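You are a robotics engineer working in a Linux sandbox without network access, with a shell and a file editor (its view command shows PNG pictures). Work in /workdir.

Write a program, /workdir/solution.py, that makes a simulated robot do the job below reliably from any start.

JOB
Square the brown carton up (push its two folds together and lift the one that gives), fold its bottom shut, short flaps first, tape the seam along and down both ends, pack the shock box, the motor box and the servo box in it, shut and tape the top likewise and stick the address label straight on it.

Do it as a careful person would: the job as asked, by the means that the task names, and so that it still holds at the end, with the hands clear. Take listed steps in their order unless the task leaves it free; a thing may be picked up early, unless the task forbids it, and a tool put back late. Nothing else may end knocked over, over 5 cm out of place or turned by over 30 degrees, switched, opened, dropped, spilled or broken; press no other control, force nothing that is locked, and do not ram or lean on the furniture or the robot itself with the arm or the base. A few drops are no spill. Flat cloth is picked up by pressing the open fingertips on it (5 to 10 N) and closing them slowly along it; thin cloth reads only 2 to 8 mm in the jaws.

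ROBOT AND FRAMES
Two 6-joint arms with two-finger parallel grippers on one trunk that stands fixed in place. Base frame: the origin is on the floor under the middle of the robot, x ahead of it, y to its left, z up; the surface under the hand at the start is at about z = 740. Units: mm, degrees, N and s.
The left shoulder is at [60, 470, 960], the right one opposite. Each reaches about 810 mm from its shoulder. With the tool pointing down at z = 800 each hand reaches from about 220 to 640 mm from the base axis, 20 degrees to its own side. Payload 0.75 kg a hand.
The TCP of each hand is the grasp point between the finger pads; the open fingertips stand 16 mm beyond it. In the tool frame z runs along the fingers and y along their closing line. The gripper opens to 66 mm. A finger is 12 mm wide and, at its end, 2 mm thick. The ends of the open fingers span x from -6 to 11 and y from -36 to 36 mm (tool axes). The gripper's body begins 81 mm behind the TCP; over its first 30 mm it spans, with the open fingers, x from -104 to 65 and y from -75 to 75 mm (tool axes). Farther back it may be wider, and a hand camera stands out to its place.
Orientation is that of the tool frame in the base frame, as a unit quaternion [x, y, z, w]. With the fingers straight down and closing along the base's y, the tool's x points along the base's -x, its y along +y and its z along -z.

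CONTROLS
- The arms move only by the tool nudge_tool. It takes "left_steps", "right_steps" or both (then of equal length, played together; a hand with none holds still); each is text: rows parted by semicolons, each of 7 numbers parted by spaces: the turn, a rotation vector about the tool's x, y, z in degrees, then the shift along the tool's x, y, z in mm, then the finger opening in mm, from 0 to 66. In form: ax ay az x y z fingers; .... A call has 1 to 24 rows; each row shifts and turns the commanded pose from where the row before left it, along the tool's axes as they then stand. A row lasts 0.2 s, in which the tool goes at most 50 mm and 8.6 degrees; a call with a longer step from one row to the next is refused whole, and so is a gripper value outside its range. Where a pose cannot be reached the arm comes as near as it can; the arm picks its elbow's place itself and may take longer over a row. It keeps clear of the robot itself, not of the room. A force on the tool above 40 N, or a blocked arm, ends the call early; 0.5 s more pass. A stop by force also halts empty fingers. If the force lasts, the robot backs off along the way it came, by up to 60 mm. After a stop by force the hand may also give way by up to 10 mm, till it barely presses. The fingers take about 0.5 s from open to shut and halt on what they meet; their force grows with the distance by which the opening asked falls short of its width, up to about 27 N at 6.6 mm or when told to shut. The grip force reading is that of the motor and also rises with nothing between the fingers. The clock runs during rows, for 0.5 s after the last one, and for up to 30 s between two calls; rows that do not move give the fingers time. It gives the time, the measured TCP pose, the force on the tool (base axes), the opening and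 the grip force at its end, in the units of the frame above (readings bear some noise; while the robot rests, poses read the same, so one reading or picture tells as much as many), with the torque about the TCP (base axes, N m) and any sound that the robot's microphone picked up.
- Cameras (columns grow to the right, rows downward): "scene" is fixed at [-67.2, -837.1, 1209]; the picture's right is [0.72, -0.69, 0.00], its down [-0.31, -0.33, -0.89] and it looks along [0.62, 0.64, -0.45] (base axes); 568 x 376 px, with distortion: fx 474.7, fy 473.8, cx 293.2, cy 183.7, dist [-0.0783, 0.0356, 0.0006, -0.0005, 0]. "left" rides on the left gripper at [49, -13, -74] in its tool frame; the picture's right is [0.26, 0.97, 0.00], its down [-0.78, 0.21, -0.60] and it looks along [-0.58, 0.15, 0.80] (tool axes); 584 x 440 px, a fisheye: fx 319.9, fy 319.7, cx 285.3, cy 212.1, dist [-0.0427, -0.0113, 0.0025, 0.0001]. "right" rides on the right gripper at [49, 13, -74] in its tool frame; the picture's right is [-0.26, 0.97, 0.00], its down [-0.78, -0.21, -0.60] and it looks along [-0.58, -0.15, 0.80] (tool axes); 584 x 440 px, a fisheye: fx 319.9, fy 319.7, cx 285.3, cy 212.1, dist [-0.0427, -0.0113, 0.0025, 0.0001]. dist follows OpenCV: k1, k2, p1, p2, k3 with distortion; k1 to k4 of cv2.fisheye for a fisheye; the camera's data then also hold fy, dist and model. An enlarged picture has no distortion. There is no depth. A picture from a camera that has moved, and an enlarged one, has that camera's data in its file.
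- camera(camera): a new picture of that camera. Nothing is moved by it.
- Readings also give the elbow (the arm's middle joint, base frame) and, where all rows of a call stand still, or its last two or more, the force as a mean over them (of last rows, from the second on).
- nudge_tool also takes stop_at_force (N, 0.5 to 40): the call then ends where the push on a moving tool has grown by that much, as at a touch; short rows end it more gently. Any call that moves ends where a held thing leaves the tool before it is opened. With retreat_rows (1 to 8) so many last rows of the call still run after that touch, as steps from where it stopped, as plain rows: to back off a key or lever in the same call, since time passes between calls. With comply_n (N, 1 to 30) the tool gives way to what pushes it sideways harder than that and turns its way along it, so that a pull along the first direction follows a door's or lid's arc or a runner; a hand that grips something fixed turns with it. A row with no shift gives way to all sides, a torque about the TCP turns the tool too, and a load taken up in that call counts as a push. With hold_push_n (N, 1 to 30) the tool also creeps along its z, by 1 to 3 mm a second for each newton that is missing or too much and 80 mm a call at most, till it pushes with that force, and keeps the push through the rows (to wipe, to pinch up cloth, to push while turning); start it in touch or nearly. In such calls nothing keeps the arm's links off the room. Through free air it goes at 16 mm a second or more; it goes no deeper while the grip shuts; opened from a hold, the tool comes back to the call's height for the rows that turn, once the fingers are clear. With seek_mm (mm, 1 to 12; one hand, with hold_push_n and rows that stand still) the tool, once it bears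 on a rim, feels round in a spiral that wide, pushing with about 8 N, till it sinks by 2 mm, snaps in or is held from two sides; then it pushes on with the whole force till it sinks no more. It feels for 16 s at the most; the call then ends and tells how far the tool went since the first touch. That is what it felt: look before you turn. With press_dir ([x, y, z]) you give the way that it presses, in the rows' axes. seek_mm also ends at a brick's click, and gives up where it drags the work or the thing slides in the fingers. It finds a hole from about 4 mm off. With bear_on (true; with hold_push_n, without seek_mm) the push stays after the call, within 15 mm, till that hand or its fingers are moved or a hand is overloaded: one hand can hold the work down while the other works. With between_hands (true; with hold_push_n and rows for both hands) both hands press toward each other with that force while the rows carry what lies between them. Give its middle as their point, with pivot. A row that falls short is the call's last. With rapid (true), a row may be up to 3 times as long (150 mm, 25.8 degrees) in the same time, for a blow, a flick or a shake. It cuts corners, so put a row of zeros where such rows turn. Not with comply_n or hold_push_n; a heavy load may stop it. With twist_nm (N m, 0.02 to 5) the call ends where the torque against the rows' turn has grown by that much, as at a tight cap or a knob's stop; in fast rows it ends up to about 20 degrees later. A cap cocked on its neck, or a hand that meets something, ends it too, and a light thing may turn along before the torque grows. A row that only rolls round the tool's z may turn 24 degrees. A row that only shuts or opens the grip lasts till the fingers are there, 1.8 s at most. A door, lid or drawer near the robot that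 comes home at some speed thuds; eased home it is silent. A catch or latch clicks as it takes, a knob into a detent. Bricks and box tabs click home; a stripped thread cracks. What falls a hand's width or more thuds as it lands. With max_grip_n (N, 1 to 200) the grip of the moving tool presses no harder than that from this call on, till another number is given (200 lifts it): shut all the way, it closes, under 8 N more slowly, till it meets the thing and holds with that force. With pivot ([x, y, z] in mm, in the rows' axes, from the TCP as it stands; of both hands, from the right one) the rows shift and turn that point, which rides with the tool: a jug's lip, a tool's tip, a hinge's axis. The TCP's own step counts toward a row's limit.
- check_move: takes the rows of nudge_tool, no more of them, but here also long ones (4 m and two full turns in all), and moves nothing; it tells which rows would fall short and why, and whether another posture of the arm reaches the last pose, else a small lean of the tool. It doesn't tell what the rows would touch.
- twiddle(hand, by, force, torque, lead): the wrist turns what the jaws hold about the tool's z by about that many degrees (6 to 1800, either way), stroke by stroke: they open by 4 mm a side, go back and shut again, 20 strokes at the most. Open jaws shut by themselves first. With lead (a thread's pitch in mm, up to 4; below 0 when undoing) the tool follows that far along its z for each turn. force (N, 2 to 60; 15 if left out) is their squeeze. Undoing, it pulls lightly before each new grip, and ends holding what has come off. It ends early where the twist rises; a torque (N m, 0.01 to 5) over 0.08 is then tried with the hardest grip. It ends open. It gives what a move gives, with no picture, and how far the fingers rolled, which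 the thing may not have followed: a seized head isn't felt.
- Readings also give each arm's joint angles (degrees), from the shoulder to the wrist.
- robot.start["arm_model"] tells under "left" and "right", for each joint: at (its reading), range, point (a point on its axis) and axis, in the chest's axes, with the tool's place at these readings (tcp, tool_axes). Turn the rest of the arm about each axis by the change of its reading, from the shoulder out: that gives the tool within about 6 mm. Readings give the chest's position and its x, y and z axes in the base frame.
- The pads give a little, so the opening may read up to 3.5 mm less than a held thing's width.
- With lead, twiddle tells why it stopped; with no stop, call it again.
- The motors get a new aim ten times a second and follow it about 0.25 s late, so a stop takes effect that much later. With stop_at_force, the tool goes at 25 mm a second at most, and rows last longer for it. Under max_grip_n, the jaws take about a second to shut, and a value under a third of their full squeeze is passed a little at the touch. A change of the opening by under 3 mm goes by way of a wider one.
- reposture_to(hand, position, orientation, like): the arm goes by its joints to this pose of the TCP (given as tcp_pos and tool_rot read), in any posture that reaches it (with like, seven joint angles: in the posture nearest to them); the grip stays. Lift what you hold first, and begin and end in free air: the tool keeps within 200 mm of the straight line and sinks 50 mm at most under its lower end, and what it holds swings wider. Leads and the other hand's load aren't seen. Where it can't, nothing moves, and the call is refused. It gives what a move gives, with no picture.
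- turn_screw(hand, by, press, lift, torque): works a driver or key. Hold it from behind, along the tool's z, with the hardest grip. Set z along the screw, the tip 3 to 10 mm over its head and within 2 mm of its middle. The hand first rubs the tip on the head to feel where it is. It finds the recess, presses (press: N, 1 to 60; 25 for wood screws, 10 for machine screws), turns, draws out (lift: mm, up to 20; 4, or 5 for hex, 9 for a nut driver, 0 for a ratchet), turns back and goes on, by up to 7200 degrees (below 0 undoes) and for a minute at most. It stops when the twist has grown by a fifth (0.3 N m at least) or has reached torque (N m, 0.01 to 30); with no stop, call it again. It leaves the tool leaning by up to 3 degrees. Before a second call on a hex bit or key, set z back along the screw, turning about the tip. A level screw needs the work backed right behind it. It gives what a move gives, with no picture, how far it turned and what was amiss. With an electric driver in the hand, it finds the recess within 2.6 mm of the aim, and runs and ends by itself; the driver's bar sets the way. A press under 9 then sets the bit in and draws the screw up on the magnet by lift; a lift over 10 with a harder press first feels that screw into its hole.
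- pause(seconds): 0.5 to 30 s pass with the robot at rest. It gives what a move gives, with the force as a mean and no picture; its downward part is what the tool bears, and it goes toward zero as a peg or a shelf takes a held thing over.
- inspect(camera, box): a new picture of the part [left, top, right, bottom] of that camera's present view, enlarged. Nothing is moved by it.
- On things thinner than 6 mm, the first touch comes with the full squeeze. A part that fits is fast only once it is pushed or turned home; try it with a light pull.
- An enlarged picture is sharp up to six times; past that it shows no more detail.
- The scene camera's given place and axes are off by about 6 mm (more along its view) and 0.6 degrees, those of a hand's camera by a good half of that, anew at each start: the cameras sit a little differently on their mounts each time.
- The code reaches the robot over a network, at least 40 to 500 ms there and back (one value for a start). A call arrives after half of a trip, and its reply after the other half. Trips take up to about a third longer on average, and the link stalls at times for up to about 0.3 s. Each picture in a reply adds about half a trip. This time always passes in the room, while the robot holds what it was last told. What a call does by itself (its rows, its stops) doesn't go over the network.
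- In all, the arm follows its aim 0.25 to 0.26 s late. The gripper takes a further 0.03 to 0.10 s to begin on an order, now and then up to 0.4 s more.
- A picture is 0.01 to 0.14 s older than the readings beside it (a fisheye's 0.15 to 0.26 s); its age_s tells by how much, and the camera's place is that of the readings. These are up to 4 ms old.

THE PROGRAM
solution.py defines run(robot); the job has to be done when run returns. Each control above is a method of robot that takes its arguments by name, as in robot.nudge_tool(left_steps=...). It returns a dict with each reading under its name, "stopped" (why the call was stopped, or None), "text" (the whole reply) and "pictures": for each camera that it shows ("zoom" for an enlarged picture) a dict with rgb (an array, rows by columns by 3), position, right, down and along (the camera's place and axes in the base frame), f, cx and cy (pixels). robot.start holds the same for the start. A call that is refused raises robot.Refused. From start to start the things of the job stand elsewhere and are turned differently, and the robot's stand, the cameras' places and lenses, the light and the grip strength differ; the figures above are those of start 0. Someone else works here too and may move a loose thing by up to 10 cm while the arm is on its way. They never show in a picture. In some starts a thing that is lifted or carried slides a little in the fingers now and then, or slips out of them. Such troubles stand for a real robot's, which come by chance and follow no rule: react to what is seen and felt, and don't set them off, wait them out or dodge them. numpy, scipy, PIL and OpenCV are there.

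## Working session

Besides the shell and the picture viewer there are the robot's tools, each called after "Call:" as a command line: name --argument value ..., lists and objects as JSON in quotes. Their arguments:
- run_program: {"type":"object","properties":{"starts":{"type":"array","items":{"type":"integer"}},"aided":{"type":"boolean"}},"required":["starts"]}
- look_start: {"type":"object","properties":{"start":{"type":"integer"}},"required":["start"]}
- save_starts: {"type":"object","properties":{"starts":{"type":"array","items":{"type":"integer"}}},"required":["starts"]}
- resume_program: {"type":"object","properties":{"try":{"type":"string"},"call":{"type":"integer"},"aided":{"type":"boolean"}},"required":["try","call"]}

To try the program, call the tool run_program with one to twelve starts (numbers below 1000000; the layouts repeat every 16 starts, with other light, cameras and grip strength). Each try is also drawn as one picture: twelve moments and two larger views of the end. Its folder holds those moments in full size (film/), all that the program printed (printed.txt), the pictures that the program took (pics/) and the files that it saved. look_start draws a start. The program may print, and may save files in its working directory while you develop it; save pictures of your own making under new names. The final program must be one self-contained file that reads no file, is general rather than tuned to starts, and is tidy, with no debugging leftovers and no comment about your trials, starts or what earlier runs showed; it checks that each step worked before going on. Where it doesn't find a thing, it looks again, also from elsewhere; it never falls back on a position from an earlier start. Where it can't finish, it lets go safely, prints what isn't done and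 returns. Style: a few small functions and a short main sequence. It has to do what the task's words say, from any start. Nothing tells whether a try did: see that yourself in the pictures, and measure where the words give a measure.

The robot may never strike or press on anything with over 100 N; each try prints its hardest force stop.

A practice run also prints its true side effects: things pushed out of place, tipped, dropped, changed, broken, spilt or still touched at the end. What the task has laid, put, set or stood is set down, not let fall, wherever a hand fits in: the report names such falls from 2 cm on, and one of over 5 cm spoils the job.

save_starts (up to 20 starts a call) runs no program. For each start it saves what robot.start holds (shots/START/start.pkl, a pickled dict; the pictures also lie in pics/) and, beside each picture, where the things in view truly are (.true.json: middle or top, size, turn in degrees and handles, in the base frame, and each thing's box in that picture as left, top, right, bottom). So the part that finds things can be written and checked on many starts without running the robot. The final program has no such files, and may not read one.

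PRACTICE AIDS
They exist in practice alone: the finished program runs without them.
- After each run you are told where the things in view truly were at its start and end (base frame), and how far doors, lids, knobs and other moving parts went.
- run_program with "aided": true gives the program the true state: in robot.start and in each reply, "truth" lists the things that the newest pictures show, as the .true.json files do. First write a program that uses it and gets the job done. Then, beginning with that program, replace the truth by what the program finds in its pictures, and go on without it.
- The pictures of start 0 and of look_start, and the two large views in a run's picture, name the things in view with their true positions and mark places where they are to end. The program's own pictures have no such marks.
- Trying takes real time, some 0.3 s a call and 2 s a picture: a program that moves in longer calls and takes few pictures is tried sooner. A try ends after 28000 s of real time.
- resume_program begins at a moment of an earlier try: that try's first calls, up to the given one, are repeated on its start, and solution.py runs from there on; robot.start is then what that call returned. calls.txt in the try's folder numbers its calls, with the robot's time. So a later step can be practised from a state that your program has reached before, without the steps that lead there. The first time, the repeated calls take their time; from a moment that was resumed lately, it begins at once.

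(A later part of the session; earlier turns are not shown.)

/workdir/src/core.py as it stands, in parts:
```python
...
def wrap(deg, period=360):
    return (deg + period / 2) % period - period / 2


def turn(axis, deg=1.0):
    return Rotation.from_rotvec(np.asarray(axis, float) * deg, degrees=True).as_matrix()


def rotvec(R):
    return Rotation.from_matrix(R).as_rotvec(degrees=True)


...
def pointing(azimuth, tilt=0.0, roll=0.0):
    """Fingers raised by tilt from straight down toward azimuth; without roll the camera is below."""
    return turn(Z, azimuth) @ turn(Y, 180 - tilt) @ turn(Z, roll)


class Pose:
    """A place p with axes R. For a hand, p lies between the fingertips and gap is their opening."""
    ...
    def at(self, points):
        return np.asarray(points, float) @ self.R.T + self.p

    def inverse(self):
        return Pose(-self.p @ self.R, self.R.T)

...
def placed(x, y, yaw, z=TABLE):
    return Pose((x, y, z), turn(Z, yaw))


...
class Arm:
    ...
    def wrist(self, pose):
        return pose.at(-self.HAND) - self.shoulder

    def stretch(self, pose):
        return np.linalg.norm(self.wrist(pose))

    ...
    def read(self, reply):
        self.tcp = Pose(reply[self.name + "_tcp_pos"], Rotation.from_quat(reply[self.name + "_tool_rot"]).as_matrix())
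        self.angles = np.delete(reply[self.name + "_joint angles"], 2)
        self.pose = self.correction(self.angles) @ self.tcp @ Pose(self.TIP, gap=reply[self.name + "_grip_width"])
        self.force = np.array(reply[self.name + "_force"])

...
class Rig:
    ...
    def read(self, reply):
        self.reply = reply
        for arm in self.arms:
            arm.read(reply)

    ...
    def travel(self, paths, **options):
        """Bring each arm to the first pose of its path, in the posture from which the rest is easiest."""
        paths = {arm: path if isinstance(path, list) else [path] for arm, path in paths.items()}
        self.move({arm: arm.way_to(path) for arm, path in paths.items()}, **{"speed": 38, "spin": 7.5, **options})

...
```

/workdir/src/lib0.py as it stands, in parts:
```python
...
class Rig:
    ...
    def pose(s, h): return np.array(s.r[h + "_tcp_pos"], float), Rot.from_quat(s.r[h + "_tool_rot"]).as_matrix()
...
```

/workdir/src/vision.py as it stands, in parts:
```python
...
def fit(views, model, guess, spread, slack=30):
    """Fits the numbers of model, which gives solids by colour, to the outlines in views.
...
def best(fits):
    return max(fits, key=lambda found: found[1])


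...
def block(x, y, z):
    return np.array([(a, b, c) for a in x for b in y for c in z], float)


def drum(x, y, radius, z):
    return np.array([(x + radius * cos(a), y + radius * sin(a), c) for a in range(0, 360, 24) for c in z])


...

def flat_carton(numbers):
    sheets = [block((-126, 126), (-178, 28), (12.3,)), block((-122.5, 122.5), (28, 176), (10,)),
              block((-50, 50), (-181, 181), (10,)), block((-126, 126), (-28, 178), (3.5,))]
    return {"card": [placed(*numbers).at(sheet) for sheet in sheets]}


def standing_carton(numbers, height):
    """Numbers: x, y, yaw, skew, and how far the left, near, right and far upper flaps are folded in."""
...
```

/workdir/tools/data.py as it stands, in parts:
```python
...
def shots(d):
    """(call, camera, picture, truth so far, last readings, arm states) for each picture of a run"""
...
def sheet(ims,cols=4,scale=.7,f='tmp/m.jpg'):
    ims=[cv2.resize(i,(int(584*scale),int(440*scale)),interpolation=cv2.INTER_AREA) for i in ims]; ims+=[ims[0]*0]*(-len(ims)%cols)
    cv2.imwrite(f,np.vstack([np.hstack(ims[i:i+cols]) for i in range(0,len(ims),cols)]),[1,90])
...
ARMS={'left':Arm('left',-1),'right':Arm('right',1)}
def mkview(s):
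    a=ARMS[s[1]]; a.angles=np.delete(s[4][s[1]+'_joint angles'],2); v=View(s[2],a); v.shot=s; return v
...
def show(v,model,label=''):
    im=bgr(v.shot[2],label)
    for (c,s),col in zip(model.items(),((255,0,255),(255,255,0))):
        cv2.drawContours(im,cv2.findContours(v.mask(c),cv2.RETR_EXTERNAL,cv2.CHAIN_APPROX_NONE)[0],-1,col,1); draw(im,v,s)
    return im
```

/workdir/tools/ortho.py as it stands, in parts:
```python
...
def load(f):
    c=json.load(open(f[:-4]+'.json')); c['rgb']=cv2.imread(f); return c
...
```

View /workdir/tmp/m.jpg

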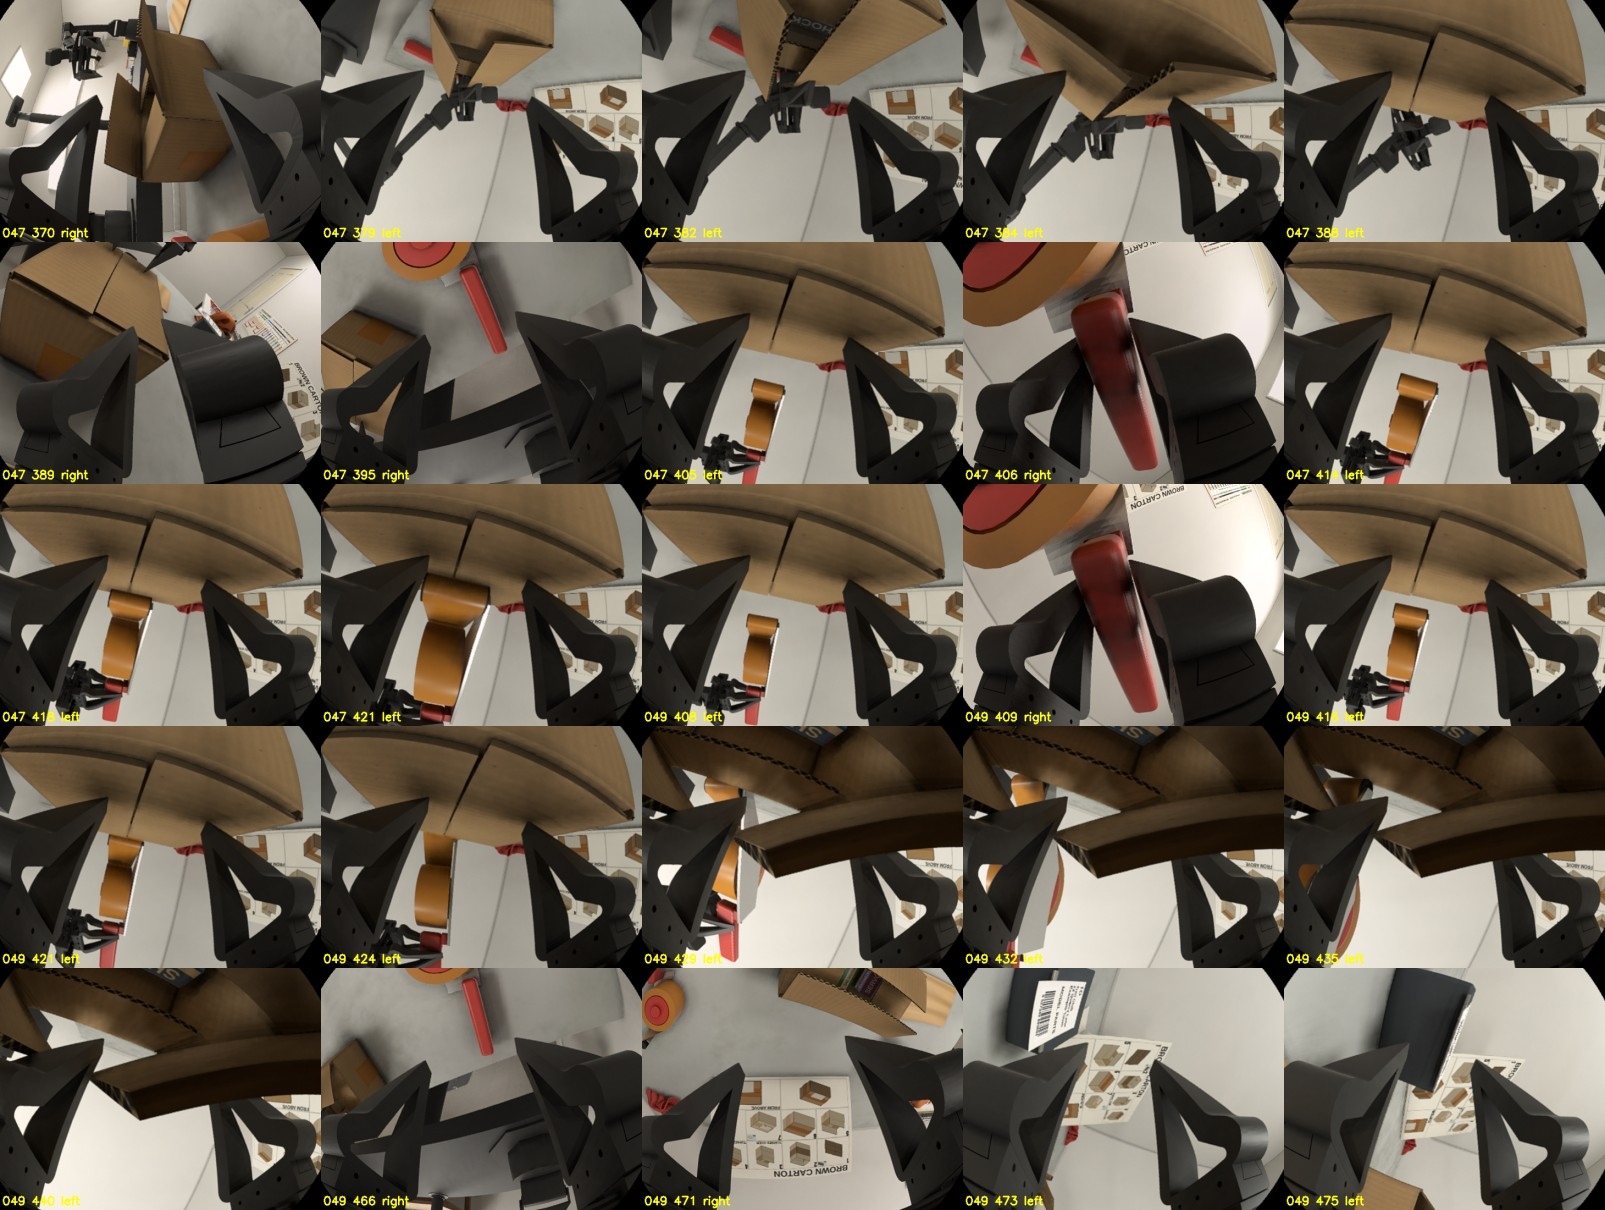

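```bash
cd /workdir && cat > tools/t2.py <<'E'
exec(open('tools/data.py').read())
R=ARMS['right']
for f in sorted(glob.glob('runs/*/log.pkl')):
    best_=None
    for e in pickle.load(open(f,'rb')):
        r=e[3]
        if 'right_tcp_pos' in r:
            R.read(r); s=R.stretch(R.pose)
            if best_ is None or s<best_[0]: best_=(round(s),e[0],R.wrist(R.pose),R.pose.p,R.angles,r['stopped'])
    if best_ and best_[0]<215: print(f[5:16],*best_)
E
python3 tools/t2.py; grep -h -i -E "itself|body|own" runs/*/printed.txt | cut -c1-330 | head -12; grep -n "def hand_points" -A22 src/lib0.py
```

```text
051_start0/ 164 9 [ -1.8  79.3 143.3] [ 192.3 -412.2  935.3] [ 91.3 -54.6 159.9 -38.7  83.8  18.9] None
051_start1/ 164 9 [ -1.2  78.9 143.7] [ 192.5 -413.5  935.5] [ 90.8 -54.7 159.9 -38.6  83.9  18.5] None
051_start11 166 9 [ -1.4  79.4 146. ] [ 191.6 -411.9  937.1] [ 90.8 -54.8 159.4 -38.3  83.9  18.9] None
051_start13 163 9 [ -1.2  78.5 142.8] [ 192.9 -413.3  934.8] [ 90.7 -54.8 160.1 -38.7  83.6  18.1] None
051_start15 164 9 [ -2.1  80.2 143.4] [ 192.1 -412.1  935.6] [ 91.4 -54.2 159.8 -38.7  83.9  19. ] None
051_start2/ 164 9 [ -1.3  80.7 143.2] [ 192.4 -411.5  935. ] [ 90.8 -54.1 159.8 -38.7  83.3  18.6] None
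051_start3/ 164 9 [ -0.9  79.5 143.4] [ 192.8 -412.6  935.2] [ 90.5 -54.5 159.9 -38.7  83.3  18.4] None
051_start4/ 164 9 [ -0.8  79.6 143.9] [ 192.4 -412.6  935.3] [ 90.4 -54.5 159.8 -38.5  83.5  18.4] None
051_start5/ 165 9 [ -0.5  79.5 144.9] [ 192.3 -412.9  935.9] [ 90.3 -54.6 159.6 -38.3  83.6  17.9] None
051_start6/ 164 9 [ -1.6  79.7 142.9] [ 192.8 -413.1  935.3] [ 90.8 -54.4 159.9 -38.8  83.7  18.7] None
051_start7/ 164 9 [ -1.1  80.4 143.4] [ 192.5 -412.5  935.3] [ 90.6 -54.3 159.8 -38.6  83.5  18.4] None
051_start9/ 164 9 [ -2.7  79.6 143.8] [ 190.6 -411.   935.1] [ 91.8 -54.4 159.8 -38.4  83.9  18.9] None
{'name': 'brown carton', 'centre': [462.0, -292.0, 742.0], 'size': [210.0, 101.0, 4.0], 'yaw': -91.0, 'tilt': 0, 'foot_top_z': [740.0, 743.0]}
{'name': 'brown carton inside', 'top': [417.0, -292.0, 818.0], 'size': [198.0, 138.0], 'yaw': -91.0}
{'name': 'brown carton left bottom flap', 'centre': [377.0, -261.0, 748.0], 'handles': [[347.0, -285.0, 749.0]], 'moves': 'turns', 'axis': [-0.01, -1.0, 0.03], 'pivot': [415.0, -262.0, 748.0], 'now': 0.0, 'shut_open': [90.0, 0.0]}
{'name': 'brown carton front bottom flap', 'centre': [373.0, -291.0, 742.0], 'handles': [[343.0, -257.0, 742.0]], 'moves': 'turns', 'axis': [0.01, 1.0, 0.0], 'pivot': [411.0, -292.0, 742.0], 'now': 0.0, 'shut_open': [90.0, 0.0]}
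{'name': 'brown carton left wall', 'centre': [462.0, -262.0, 748.0], 'moves': 'turns', 'axis': [-1.0, 0.01, 0.0], 'pivot': [461.0, -337.0, 749.0], 'now': 2.0, 'shut_open': [90.0, 0.0]}
{'name': 'brown carton back bottom flap', 'centre': [371.0, -441.0, 751.0], 'handles': [[340.0, -475.0, 751.0]], 'moves': 'turns', 'axis': [-0.01, -1.0, 0.0], 'pivot': [409.0, -442.0, 751.0], 'now': 0.0, 'shut_open': [90.0, 0.0]}
{'name': 'brown carton back wall', 'centre': [459.0, -442.0, 751.0], 'moves': 'turns', 'axis': [-1.0, 0.01, 0.0], 'pivot': [458.0, -547.0, 749.0], 'now': 178.0, 'shut_open': [90.0, 0.0]}
{'name': 'brown carton right bottom flap', 'centre': [374.0, -471.0, 744.0], 'handles': [[345.0, -447.0, 744.0]], 'moves': 'turns', 'axis': [0.01, 1.0, -0.03], 'pivot': [412.0, -472.0, 744.0], 'now': -0.0, 'shut_open': [90.0, 0.0]}
{'name': 'brown carton left top flap', 'centre': [547.0, -264.0, 748.0], 'handles': [[577.0, -264.0, 748.0]], 'moves': 'turns', 'axis': [0.01, 1.0, -0.03], 'pivot': [509.0, -263.0, 748.0], 'now': 0.0, 'shut_open': [90.0, 0.0]}
{'name': 'brown carton right wall', 'centre': [459.0, -473.0, 744.0], 'moves': 'turns', 'axis': [-1.0, 0.01, 0.0], 'pivot': [460.0, -397.0, 743.0], 'now': 2.0, 'shut_open': [90.0, 0.0]}
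{'name': 'brown carton inside', 'top': [468.0, -175.0, 818.0], 'size': [198.0, 138.0], 'yaw': -85.0}
{'name': 'brown carton left bottom flap', 'centre': [426.0, -149.0, 748.0], 'handles': [[398.0, -175.0, 749.0]], 'moves': 'turns', 'axis': [0.08, -1.0, 0.03], 'pivot': [464.0, -146.0, 748.0], 'now': 0.0, 'shut_open': [90.0, 0.0]}
49:def hand_points(h, p, R, g):
50-    parts = dict(BODY)
51-    f = []
52-    for d in np.linspace(0, 88, 10):
53-        k = min(d, 65) / 65
54-        for x in (-3 - 27 * k, 3, 9 + 23 * k):
55-            for y in (g / 2 + 5 * k, g / 2 + 2 + 24 * k): f += [[x, y, 16 - d], [x, -y, 16 - d]]
56-    parts["finger"] = np.array(f)
57-    parts = {k: v @ R.T + p for k, v in parts.items()}
58-    q = ik(h, p, R)
59-    if q is not None:
60-        _, _, e, w = fk(h, q)
61-        parts["forearm"] = grid([-25, -25, 0], [25, 25, 300], 25) @ aim(w - e, x=-Z + 1e-3 * X).T + e
62-    return parts
63-def box_dist(P, c, R, size):
64-    d = abs((P - c) @ R) - np.array(size) / 2
65-    return (np.linalg.norm(np.maximum(d, 0), axis=1) + np.minimum(d.max(1), 0)).min()
66-
67-class Rig:
68-    def __init__(s, robot):
69-        s.robot = robot; s.r = robot.start; s.log = []; s.truth = {}
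70-        if "left_tcp_pos" not in s.r: s.r = robot.pause(seconds=0.5)
71-        s.cmd = {h: s.pose(h) for h in (L, R_)}
```

```bash
cd /workdir && cat > src/e1.py <<'E'
def ok(g,arm,poses):
    rows=[]; at=arm.sent
    for p in poses:
        to=p@Pose(-arm.TIP); st=at.inverse()@to; at=to
        rows.append(" ".join(f"{v:.4f}" for v in (*rotvec(st.R),*st.p,66)))
    return g.robot.r.check_move(**{arm.name+"_steps":";".join(rows)})["text"]
def main(g):
    L,R=g.arms; g.robot.quiet=True
    g.travel({R:Pose((400,-300,900),pointing(0,52,-90),66),L:Pose((300,300,1000),pointing(0),66)})
    seen={}
    for tilt in (52,44):
      for yaw in (-15,0,15):
        print("tilt",tilt,"yaw",yaw)
        for x in (380,360,340,320,300,280,260):
            o=""
            for y in range(-240,-560,-30):
                p=Pose((x,y,744),pointing(yaw,tilt,-90))@Pose((0,35*np.sign(pointing(0,52,-90)[2,1]),0))
                t=ok(g,R,[p+Z*80,p]); import re
                k=re.sub(r"[-\d.]+","#",t)[:200]
                if k not in seen: seen[k]=(len(seen),t)
                o+=f"{seen[k][0]}:{R.stretch(p):3.0f} "
            print(x,o)
    for v in seen.values(): print(v[0],v[1][:400])
E
python3 tools/mk.py e1.py 0 nodry
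```

```text
(no output)
```

Call:
run_program --starts '[0]' --aided true

```text
start 0: the program ran to its end; ended at 93 s after 466 calls; force stops 0; side effects: none; picture: runs/053_start0/film.png
truly, at the start (base frame, mm): brown carton middle [462.0, -292.0, 742.0], turned -91.0 degrees; shock box middle [380.0, 93.0, 758.0], turned -168.0 degrees; brown carton inside top [417.0, -292.0, 818.0], turned -91.0 degrees; motor box middle [304.0, 158.0, 767.0], turned -168.0 degrees; servo box middle [418.0, 183.0, 762.0], turned -168.0 degrees; address label middle [492.0, -67.0, 815.0], turned -84.0 degrees; spares board middle [361.0, 132.0, 743.0], turned -168.0 degrees; brown carton left bottom flap middle [377.0, -261.0, 748.0], turned to 0.0 degrees (shut 90.0, open 0.0); brown carton front bottom flap middle [373.0, -291.0, 742.0], turned to 0.0 degrees (shut 90.0, open 0.0); brown carton left wall middle [462.0, -262.0, 748.0], turned to 2.0 degrees (shut 90.0, open 0.0); brown carton back bottom flap middle [371.0, -441.0, 751.0], turned to 0.0 degrees (shut 90.0, open 0.0); label feeder middle [518.0, -64.0, 777.0], turned -84.0 degrees; brown carton back wall middle [459.0, -442.0, 751.0], turned to 178.0 degrees (shut 90.0, open 0.0); brown carton right bottom flap middle [374.0, -471.0, 744.0], turned to -0.0 degrees (shut 90.0, open 0.0); brown carton left top flap middle [547.0, -264.0, 748.0], turned to 0.0 degrees (shut 90.0, open 0.0); brown carton right wall middle [459.0, -473.0, 744.0], turned to 2.0 degrees (shut 90.0, open 0.0)
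truly, at the end (base frame, mm): brown carton middle [462.0, -292.0, 742.0], turned -91.0 degrees; shock box middle [380.0, 93.0, 758.0], turned -168.0 degrees; brown carton inside top [417.0, -292.0, 818.0], turned -91.0 degrees; motor box middle [304.0, 158.0, 767.0], turned -168.0 degrees; servo box middle [418.0, 183.0, 762.0], turned -168.0 degrees; address label middle [492.0, -67.0, 815.0], turned -84.0 degrees; brown carton left bottom flap middle [377.0, -261.0, 748.0], turned to 0.0 degrees (shut 90.0, open 0.0); brown carton front bottom flap middle [373.0, -291.0, 742.0], turned to 0.0 degrees (shut 90.0, open 0.0); brown carton left wall middle [462.0, -262.0, 748.0], turned to 2.0 degrees (shut 90.0, open 0.0); brown carton back bottom flap middle [371.0, -441.0, 751.0], turned to 0.0 degrees (shut 90.0, open 0.0); brown carton left top flap middle [547.0, -264.0, 748.0], turned to 0.0 degrees (shut 90.0, open 0.0); brown carton back wall middle [459.0, -442.0, 751.0], turned to 178.0 degrees (shut 90.0, open 0.0); brown carton front top flap middle [550.0, -294.0, 742.0], turned to 0.0 degrees (shut 90.0, open 0.0); brown carton right bottom flap middle [374.0, -471.0, 744.0], turned to -0.0 degrees (shut 90.0, open 0.0); brown carton right wall middle [459.0, -473.0, 744.0], turned to 2.0 degrees (shut 90.0, open 0.0); brown carton back top flap middle [548.0, -444.0, 751.0], turned to 0.0 degrees (shut 90.0, open 0.0)
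truly, parts that move: brown carton left bottom flap turns from 90 (shut) to 0 (open) degrees: 0 at the start, 0 to 0 on the way, 0 at the end; brown carton front bottom flap turns from 90 (shut) to 0 (open) degrees: 0 at the start, 0 to 0 on the way, 0 at the end; brown carton left wall turns from 90 (shut) to 0 (open) degrees: 2 at the start, 2 to 2 on the way, 2 at the end; brown carton back bottom flap turns from 90 (shut) to 0 (open) degrees: 0 at the start, 0 to 0 on the way, 0 at the end; brown carton back wall turns from 90 (shut) to 0 (open) degrees: 178 at the start, 178 to 178 on the way, 178 at the end; brown carton right bottom flap turns from 90 (shut) to 0 (open) degrees: -0 at the start, -0 to -0 on the way, -0 at the end; brown carton left top flap turns from 90 (shut) to 0 (open) degrees: 0 at the start, 0 to 0 on the way, 0 at the end; brown carton right wall turns from 90 (shut) to 0 (open) degrees: 2 at the start, 2 to 2 on the way, 2 at the end
```

```bash
cd /workdir && grep -v "^ *$" runs/053_start0/printed.txt | cut -c1-420
```

```text
tilt 52 yaw -15
380 0:329 0:305 0:281 0:260 0:240 0:222 0:207 0:196 0:188 0:186 0:188 
360 0:318 0:293 0:269 0:246 0:225 0:206 0:190 0:178 0:170 0:167 0:169 
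340 0:309 0:283 0:258 0:234 0:212 0:191 0:174 0:160 0:151 0:148 0:151 
320 0:301 0:274 0:248 0:223 0:199 0:178 0:159 0:143 0:133 1:130 2:133 
300 0:294 0:266 0:239 0:213 0:188 0:165 3:144 1:128 1:116 1:112 4:115 
280 1:288 1:259 1:232 1:205 1:179 1:154 1:132 5:113 5:100 5: 95 4: 99 
260 6:283 6:254 6:226 6:198 6:171 6:145 7:121 7:101 7: 86 7: 80 7: 85 
tilt 52 yaw 0
380 0:294 0:271 0:250 0:230 0:213 0:198 0:188 0:182 8:180 8:184 8:192 
360 0:283 0:259 0:236 0:215 0:197 0:181 0:170 0:163 8:161 8:165 8:175 
340 0:273 0:248 0:224 0:202 0:182 0:165 0:152 0:144 8:143 8:147 8:158 
320 0:264 0:238 0:213 0:190 0:168 0:150 1:135 1:126 4:125 4:130 4:141 
300 0:256 0:229 0:203 0:179 0:156 1:135 1:119 1:109 4:107 4:113 4:126 
280 1:250 1:222 1:195 1:169 1:145 1:123 5:105 5: 93 4: 91 4: 98 4:112 
260 6:245 6:217 6:189 6:162 6:136 7:112 7: 92 7: 79 7: 76 9: 84 9:101 
tilt 52 yaw 15
380 0:268 0:247 0:228 0:212 0:199 8:189 8:185 8:185 8:190 8:199 8:212 
360 0:255 0:233 0:213 0:195 0:181 10:171 8:166 8:166 8:171 8:182 8:196 
340 0:243 0:220 0:199 0:180 0:164 10:153 8:147 8:147 8:153 8:165 8:181 
320 0:233 0:209 0:186 0:165 0:148 0:136 4:129 4:129 4:136 8:149 8:166 
300 0:224 0:198 0:174 0:152 1:133 1:119 4:111 4:112 4:120 4:134 8:153 
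280 1:216 1:189 1:164 1:140 1:120 1:104 4: 95 4: 95 4:104 4:120 4:141 
260 6:210 6:182 6:156 6:131 6:108 7: 90 7: 80 9: 80 9: 91 9:109 9:132 
tilt 44 yaw -15
380 0:334 0:311 0:289 0:268 0:250 0:234 0:221 0:211 0:205 0:203 0:206 
360 0:323 0:299 0:275 0:254 0:234 0:217 0:203 0:192 0:186 0:184 0:187 
340 0:312 0:287 0:263 0:240 0:219 0:201 0:185 0:173 0:166 0:164 0:168 
320 0:302 0:276 0:251 0:227 0:205 0:185 0:168 0:155 0:147 0:145 10:149 
300 0:293 0:267 0:241 0:216 0:192 0:170 0:152 0:137 0:128 0:126 8:130 
280 1:286 1:258 1:231 1:205 1:180 1:157 1:136 1:120 1:109 1:107 4:112 
260 1:279 1:251 1:223 1:196 1:170 1:145 1:122 5:104 5: 92 5: 88 5: 95 
tilt 44 yaw 0
380 0:306 0:284 0:263 0:245 0:228 0:215 0:205 0:200 8:199 8:202 8:209 
360 0:294 0:271 0:249 0:229 0:212 0:197 0:187 0:180 8:179 8:183 8:191 
340 0:282 0:258 0:235 0:214 0:195 0:180 0:168 0:161 8:159 8:164 8:173 
320 0:272 0:247 0:223 0:200 0:180 0:163 0:150 0:142 8:140 8:145 8:155 
300 0:262 0:236 0:211 0:187 0:165 0:147 0:132 0:123 8:121 8:126 8:138 
280 1:254 1:227 1:201 1:176 1:152 1:131 1:115 1:104 4:102 4:108 4:122 
260 1:247 1:219 1:192 1:166 1:140 1:118 5: 99 5: 87 5: 84 4: 91 4:107 
tilt 44 yaw 15
380 0:285 0:264 0:246 0:230 0:217 10:208 8:203 8:202 8:206 8:214 8:225 
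360 0:271 0:250 0:230 0:213 0:199 10:189 8:183 8:183 8:186 8:195 8:208 
340 0:258 0:236 0:215 0:197 0:182 0:170 8:164 8:163 8:167 8:177 8:191 
320 0:247 0:223 0:201 0:181 0:164 0:152 8:145 8:144 8:149 8:159 8:174 
300 0:236 0:211 0:187 0:166 0:148 0:134 8:126 8:124 8:130 8:142 8:159 
280 1:226 1:200 1:176 1:153 1:132 1:117 4:107 4:106 4:112 4:126 4:145 
260 1:218 1:191 1:165 1:140 1:118 5:100 5: 89 4: 87 4: 95 4:111 4:132 
0 every row is in reach
1 right hand would fall short: row 2 (row 2: the arm would meet the robot's body; short by 9.0 mm and 0.0 degrees; no clear posture reaches the last pose from here; it does with the tool turned by [-9.0, 2.0, -12.0] degrees about the base axes)
2 right hand would fall short: row 2 (row 2: joint 4 at its end (1 is at the shoulder); short by 80.0 mm and 1.0 degrees; no clear posture reaches the last pose from here; it does with the tool turned by [-9.0, 2.0, -12.0] degrees about the base axes)
3 right hand would fall short: row 2 (row 2: the arm would meet the robot's body; short by 6.0 mm and 0.0 degrees; another posture of the arm reaches the last pose)
4 right hand would fall short: row 1, 2 (row 1: joint 4 at its end (1 is at the shoulder); short by 11.0 mm and 0.0 degrees; no clear posture reaches the last pose from here; it does with the tool turned by [-4.0, 12.0, -8.0] degrees about the base axes)
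5 right hand would fall short: row 1, 2 (row 1: the arm would meet the robot's body; short by 3.0 mm and 0.0 degrees; no clear posture reaches the last pose from here; it does with the tool turned by [-18.0, 5.0, -24.0] degrees about the base axes)
6 right hand would fall short: row 2 (row 2: the arm would meet the robot's body; short by 70.0 mm and 0.0 degrees; no clear posture reaches the last pose from here)
7 right hand would fall short: row 1, 2 (row 1: the arm would meet the robot's body; short by 10.0 mm and 1.0 degrees; no clear posture reaches the last pose from here)
8 right hand would fall short: row 1, 2 (row 1: joint 4 at its end (1 is at the shoulder); short by 14.0 mm and 0.0 degrees; another posture of the arm reaches the last pose)
9 right hand would fall short: row 1, 2 (row 1: joint 4 at its end (1 is at the shoulder); short by 50.0 mm and 0.0 degrees; no clear posture reaches the last pose from here)
10 right hand would fall short: row 2 (row 2: joint 4 at its end (1 is at the shoulder); short by 60.0 mm and 1.0 degrees; another posture of the arm reaches the last pose)
```

```bash
cd /workdir && cat > tools/t2.py <<'E'
exec(open('tools/data.py').read())
for d in ('026','027','031','033'):
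  print(d); last=None
  for e in pickle.load(open(f'runs/{d}_start6/log.pkl','rb')):
    r=e[3]
    if 'right_tcp_pos' in r: rd=r
    if e[1] in('camera','inspect'):
        T={t['name'].replace('brown carton ',''):t for t in r['truth']}; t=T.get('brown carton',{})
        o=f"{t.get('centre')} {t.get('yaw')} {t.get('tilt')} "+' '.join(''.join(w[0] for w in n.split())+f"={t['now']:.0f}" for n,t in sorted(T.items()) if 'now' in t and ('bottom' in n or 'left wall' in n))
        if o!=last: print(e[0],o,rd['right_grip_width'])
        last=o
E
python3 tools/t2.py; sed -n 40,48p src/lib0.py
```

```text
026
4 [503.0, -113.0, 742.0] -97.0 0 bbf=0 fbf=0 lbf=0 lw=2 rbf=-0 66.1
11 [505.0, -117.0, 742.0] -97.0 0 bbf=0 fbf=0 lbf=0 lw=2 rbf=-0 66.1
13 [507.0, -116.0, 742.0] -96.0 0 bbf=-1 fbf=0 lbf=0 lw=2 rbf=-0 66.1
15 [514.0, -113.0, 742.0] -93.0 0 bbf=-18 fbf=0 lbf=0 lw=2 rbf=-0 5.1
18 [515.0, -114.0, 742.0] -92.0 0 bbf=-44 fbf=0 lbf=0 lw=2 rbf=-0 24.6
21 [522.0, -111.0, 742.0] -88.0 0 bbf=-35 fbf=0 lbf=0 lw=2 rbf=0 2.9
24 [527.0, -116.0, 865.0] 82.0 105 bbf=-20 fbf=0 lbf=0 lw=3 rbf=0 2.2
27 [547.0, -241.0, 779.0] -85.0 21 bbf=-14 fbf=1 lbf=0 lw=135 rbf=0 2.9
29 [540.0, -196.0, 844.0] -87.0 39 bbf=-17 fbf=1 lbf=0 lw=72 rbf=0 2.6
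31 [457.0, -243.0, 796.0] -77.0 29 bbf=-68 fbf=1 lbf=0 lw=96 rbf=0 3.0
33 [495.0, -247.0, 771.0] -75.0 17 bbf=-80 fbf=1 lbf=0 lw=103 rbf=0 2.5
35 [518.0, -243.0, 753.0] -75.0 8 bbf=-90 fbf=1 lbf=0 lw=104 rbf=0 2.5
37 [572.0, -200.0, 742.0] -84.0 1 bbf=-48 fbf=1 lbf=0 lw=87 rbf=0 30.5
39 [572.0, -200.0, 742.0] -84.0 0 bbf=-46 fbf=1 lbf=0 lw=80 rbf=0 30.5
027
32 [532.0, -189.0, 806.0] -89.0 7 bbf=-17 fbf=1 lbf=0 lw=75 rbf=0 2.2
34 [432.0, -201.0, 846.0] -83.0 34 bbf=-18 fbf=1 lbf=0 lw=75 rbf=0 2.2
36 [335.0, -202.0, 866.0] -76.0 83 bbf=-17 fbf=1 lbf=0 lw=69 rbf=0 2.2
38 [330.0, -203.0, 866.0] -76.0 90 bbf=-11 fbf=1 lbf=0 lw=69 rbf=0 2.4
40 [331.0, -203.0, 866.0] -76.0 90 bbf=-18 fbf=1 lbf=0 lw=69 rbf=0 30.7
42 [337.0, -201.0, 866.0] -76.0 90 bbf=-18 fbf=1 lbf=0 lw=69 rbf=0 30.7
031
64 [336.0, -261.0, 866.0] -78.0 90 bbf=-9 fbf=0 lbf=97 lw=89 rbf=0 66.1
66 [336.0, -257.0, 866.0] -78.0 90 bbf=-9 fbf=0 lbf=97 lw=87 rbf=94 66.1
69 [334.0, -257.0, 866.0] -78.0 90 bbf=-9 fbf=31 lbf=97 lw=87 rbf=88 65.3
71 [336.0, -257.0, 866.0] -78.0 90 bbf=-9 fbf=55 lbf=97 lw=87 rbf=89 33.2
72 [336.0, -256.0, 866.0] -78.0 90 bbf=-9 fbf=55 lbf=97 lw=87 rbf=89 33.2
74 [372.0, -271.0, 866.0] -66.0 91 bbf=-9 fbf=26 lbf=98 lw=88 rbf=79 66.1
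76 [384.0, -268.0, 866.0] -64.0 91 bbf=-9 fbf=23 lbf=98 lw=87 rbf=77 66.1
79 [388.0, -269.0, 866.0] -62.0 90 bbf=-11 fbf=-5 lbf=97 lw=89 rbf=75 5.7
81 [390.0, -269.0, 865.0] -61.0 88 bbf=-8 fbf=-6 lbf=60 lw=89 rbf=75 4.1
83 [386.0, -270.0, 865.0] -56.0 87 bbf=2 fbf=-6 lbf=58 lw=90 rbf=75 3.3
85 [384.0, -271.0, 864.0] -53.0 87 bbf=4 fbf=-7 lbf=58 lw=90 rbf=75 3.0
87 [382.0, -273.0, 865.0] -51.0 90 bbf=-4 fbf=-10 lbf=102 lw=88 rbf=74 2.3
91 [373.0, -290.0, 905.0] -49.0 104 bbf=3 fbf=-21 lbf=117 lw=88 rbf=64 2.6
92 [373.0, -291.0, 905.0] -49.0 104 bbf=3 fbf=-21 lbf=117 lw=88 rbf=64 2.6
033
66 [337.0, -261.0, 866.0] -78.0 90 bbf=-9 fbf=0 lbf=97 lw=89 rbf=157 0.1
69 [331.0, -268.0, 866.0] -73.0 90 bbf=-9 fbf=0 lbf=57 lw=87 rbf=95 0.1
73 [332.0, -267.0, 867.0] -74.0 90 bbf=-14 fbf=0 lbf=144 lw=88 rbf=95 0.1
75 [322.0, -260.0, 866.0] -74.0 90 bbf=-16 fbf=0 lbf=87 lw=87 rbf=95 0.1
80 [314.0, -262.0, 866.0] -79.0 90 bbf=2 fbf=6 lbf=87 lw=92 rbf=95 0.1
82 [317.0, -256.0, 866.0] -85.0 90 bbf=32 fbf=20 lbf=88 lw=92 rbf=95 0.1
84 [321.0, -253.0, 866.0] -87.0 90 bbf=66 fbf=29 lbf=89 lw=91 rbf=95 0.1
86 [368.0, -234.0, 866.0] -110.0 85 bbf=36 fbf=6 lbf=87 lw=88 rbf=95 0.1
88 [357.0, -230.0, 865.0] -110.0 85 bbf=36 fbf=16 lbf=88 lw=88 rbf=94 0.1
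91 [361.0, -233.0, 866.0] -101.0 90 bbf=36 fbf=10 lbf=88 lw=88 rbf=94 0.1
94 [392.0, -213.0, 866.0] -112.0 90 bbf=36 fbf=13 lbf=87 lw=88 rbf=94 0.1
96 [396.0, -214.0, 866.0] -112.0 90 bbf=36 fbf=12 lbf=87 lw=88 rbf=94 0.1
        if reach(h, p, turn(ax, d) @ R) < most: break
    return turn(ax, d) @ R

def grid(lo, hi, step=14):
    ax = [np.linspace(a, b, max(2, int(np.ceil((b - a) / step)) + 1)) for a, b in zip(lo, hi)]
    return np.stack(np.meshgrid(*ax), -1).reshape(-1, 3)
BODY = {"rail": grid([-32, -75, -96], [20, 75, -72]), "cam": grid([20, -24, -90], [65, 24, -66]),
        "housing": grid([-104, -22, -132], [-62, 22, -92]), "neck": grid([-62, -15, -130], [-30, 15, -110]),
        "motor": grid([-32, -24, -150], [20, 24, -96]), "wrist": grid([-28, -28, -225], [28, 28, -150])}
```

```bash
cd /workdir && python3 - <<'E'
s=open('src/vision.py').read()
a=s.index('GUN = '); b=s.index('def flat_carton')
s=s[:a]+'''HANDLE, HUB, ROLL = block((-64, 64), (-9, 9), (-14, 14)), drum(123, 26.7, 36.2, (25.5,)), drum(123, 26.7, 50.5, (-24, 24))
ROLLER = np.array([234.5, -32.5, 0])


def tape_gun(pose):
    return {"red": [pose.at(HANDLE), pose.at(HUB)]}


'''+s[b:]
open('src/vision.py','w').write(s)
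E
cat > tools/t2.py <<'E'
exec(open('tools/data.py').read())
ims=[]
S=[s for s in shots('runs/026_start6') if s[1]=='right']; n=None
for s in S[:5]:
    t=s[3]['brown carton']; C=placed(*t['centre'][:2],t['yaw']+90); true=np.array([*C.at((0,-75,0))[:2],C.yaw])
    v=mkview(s); n,q=fit([v],flat_carton,true if n is None else n,(10,10,5)); print(s[0],true,n-true,round(q,2)); ims.append(show(v,flat_carton(n),s[0]))
gripof=lambda gam: Pose((42,0,-15.7),turn(Y,-gam))@Pose((3,0,-1.3),pointing(0,0,180),0)
for d,c in (('047',406),('049',409)):
    s=[s for s in shots(f'runs/{d}_start6') if s[0]==c][0]; v=mkview(s); R=ARMS['right']; R.read(s[4])
    m=lambda n: tape_gun(R.pose@gripof(n[0]).inverse()@Pose(n[1:4],turn((n[4],0,n[5]))))
    for g0 in (10,30,50): print(d,g0,*fit([v],m,(g0,0,0,0,0,0),(20,10,3,6,3,3),100))
    n,q=best(fit([v],m,(g0,0,0,0,0,0),(20,10,3,6,3,3),100) for g0 in (10,45)); ims.append(show(v,m(n),d))
S=[s for s in shots('runs/046_start6') if s[1] in('left','right')]
for s in S[:9]:
    T=s[3]; t=T['inside']; true=[*t['top'][:2],wrap(t['yaw']+180),0]+[T[k+' top flap']['now'] for k in('left','back','right','front')]
    v=mkview(s); m=lambda n:standing_carton(n,101); n,q=fit([v],m,true,(20,20,10,4,20,20,20,20)); print(s[0],np.array(true),n-true,round(q,2)); ims.append(show(v,m(n),s[0]))
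sheet(ims,4,.68)
E
python3 tools/t2.py; grep gam runs/04[79]_start6/printed.txt | head -30 | cut -c6-90 | awk 'NR%3==1'
```

```text
11 [ 495.9 -191.4   -7. ] [-5.8 -2.8  1.2] 0.32
13 [ 499.2 -190.6   -6. ] [-4.2 -3.4  1.6] 0.29
15 [ 510.1 -187.9   -3. ] [-11.6  -5.2   3.6] 0.35
18 [ 512.4 -189.    -2. ] [-1.6  1.6  1.3] 0.72
21 [ 524.6 -186.     2. ] [-6.6 -3.3  2.8] 0.22
047 10 [12.1  3.3  6.3 -4.   6.7  1.1] 0.6056056056056057
047 30 [12.2  3.3  6.3 -4.1  6.7  1.1] 0.6056056056056057
047 50 [12.2  3.3  6.3 -4.1  6.7  1.1] 0.6056056056056057
049 10 [11.1  2.9  5.6 -2.3  6.6  0.9] 0.569926149325291
049 30 [11.   2.9  5.6 -2.1  7.1  0.9] 0.569926149325291
049 50 [11.2  2.9  5.6 -2.5  7.1  1. ] 0.5656729691064455
336 [ 375.  -236.   114.     0.   105.    -9.   152.   -64.2] [-87.1 -49.4   8.3   5.1   0.    0.    0.    1.7] 0.17
344 [ 375.  -235.   114.     0.   141.3   -9.    93.   -64.2] [84.8 44.8 27.2 18.7  0.  90.2  0.   0. ] 0.14
347 [ 372.  -229.   114.     0.    85.3   -9.    91.7  -64.2] [  2.8  -9.3  18.2  16.1   0.    0.    0.  -16.1] 0.84
351 [ 372.  -229.   114.     0.    85.3   -9.    91.7  -64.2] [ 1.5 -2.1  0.4 -7.2  0.  -5.   0.   0.3] 0.4
361 [ 372.  -229.   114.     0.    87.9   73.5   91.7  -64.2] [ -2.2   2.2 -14.3  -1.5   0.    0.    0.   -3.7] 0.81
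047_start6/printed.txt:   gun gam 9 twist -0 roller in B [-163.2  106.5   92.2]
047_start6/printed.txt:   gun gam 11 twist -0 roller in B [-84.5 -18.3  41.9]
049_start6/printed.txt:   gun gam 9 twist -1 roller in B [-145.7    2.6   42.2]
049_start6/printed.txt:   gun gam 8 twist -1 roller in B [-117.4   -1.6   25.2]
049_start6/printed.txt:   gun gam 7 twist 21 roller in B [-111.4   12.7  -19.2]
049_start6/printed.txt:   gun gam -6 twist -2 roller in B [143.9  52.8 -31.8]
049_start6/printed.txt:   gun gam -23 twist -2 roller in B [146.5 104.7 -47.4]
```

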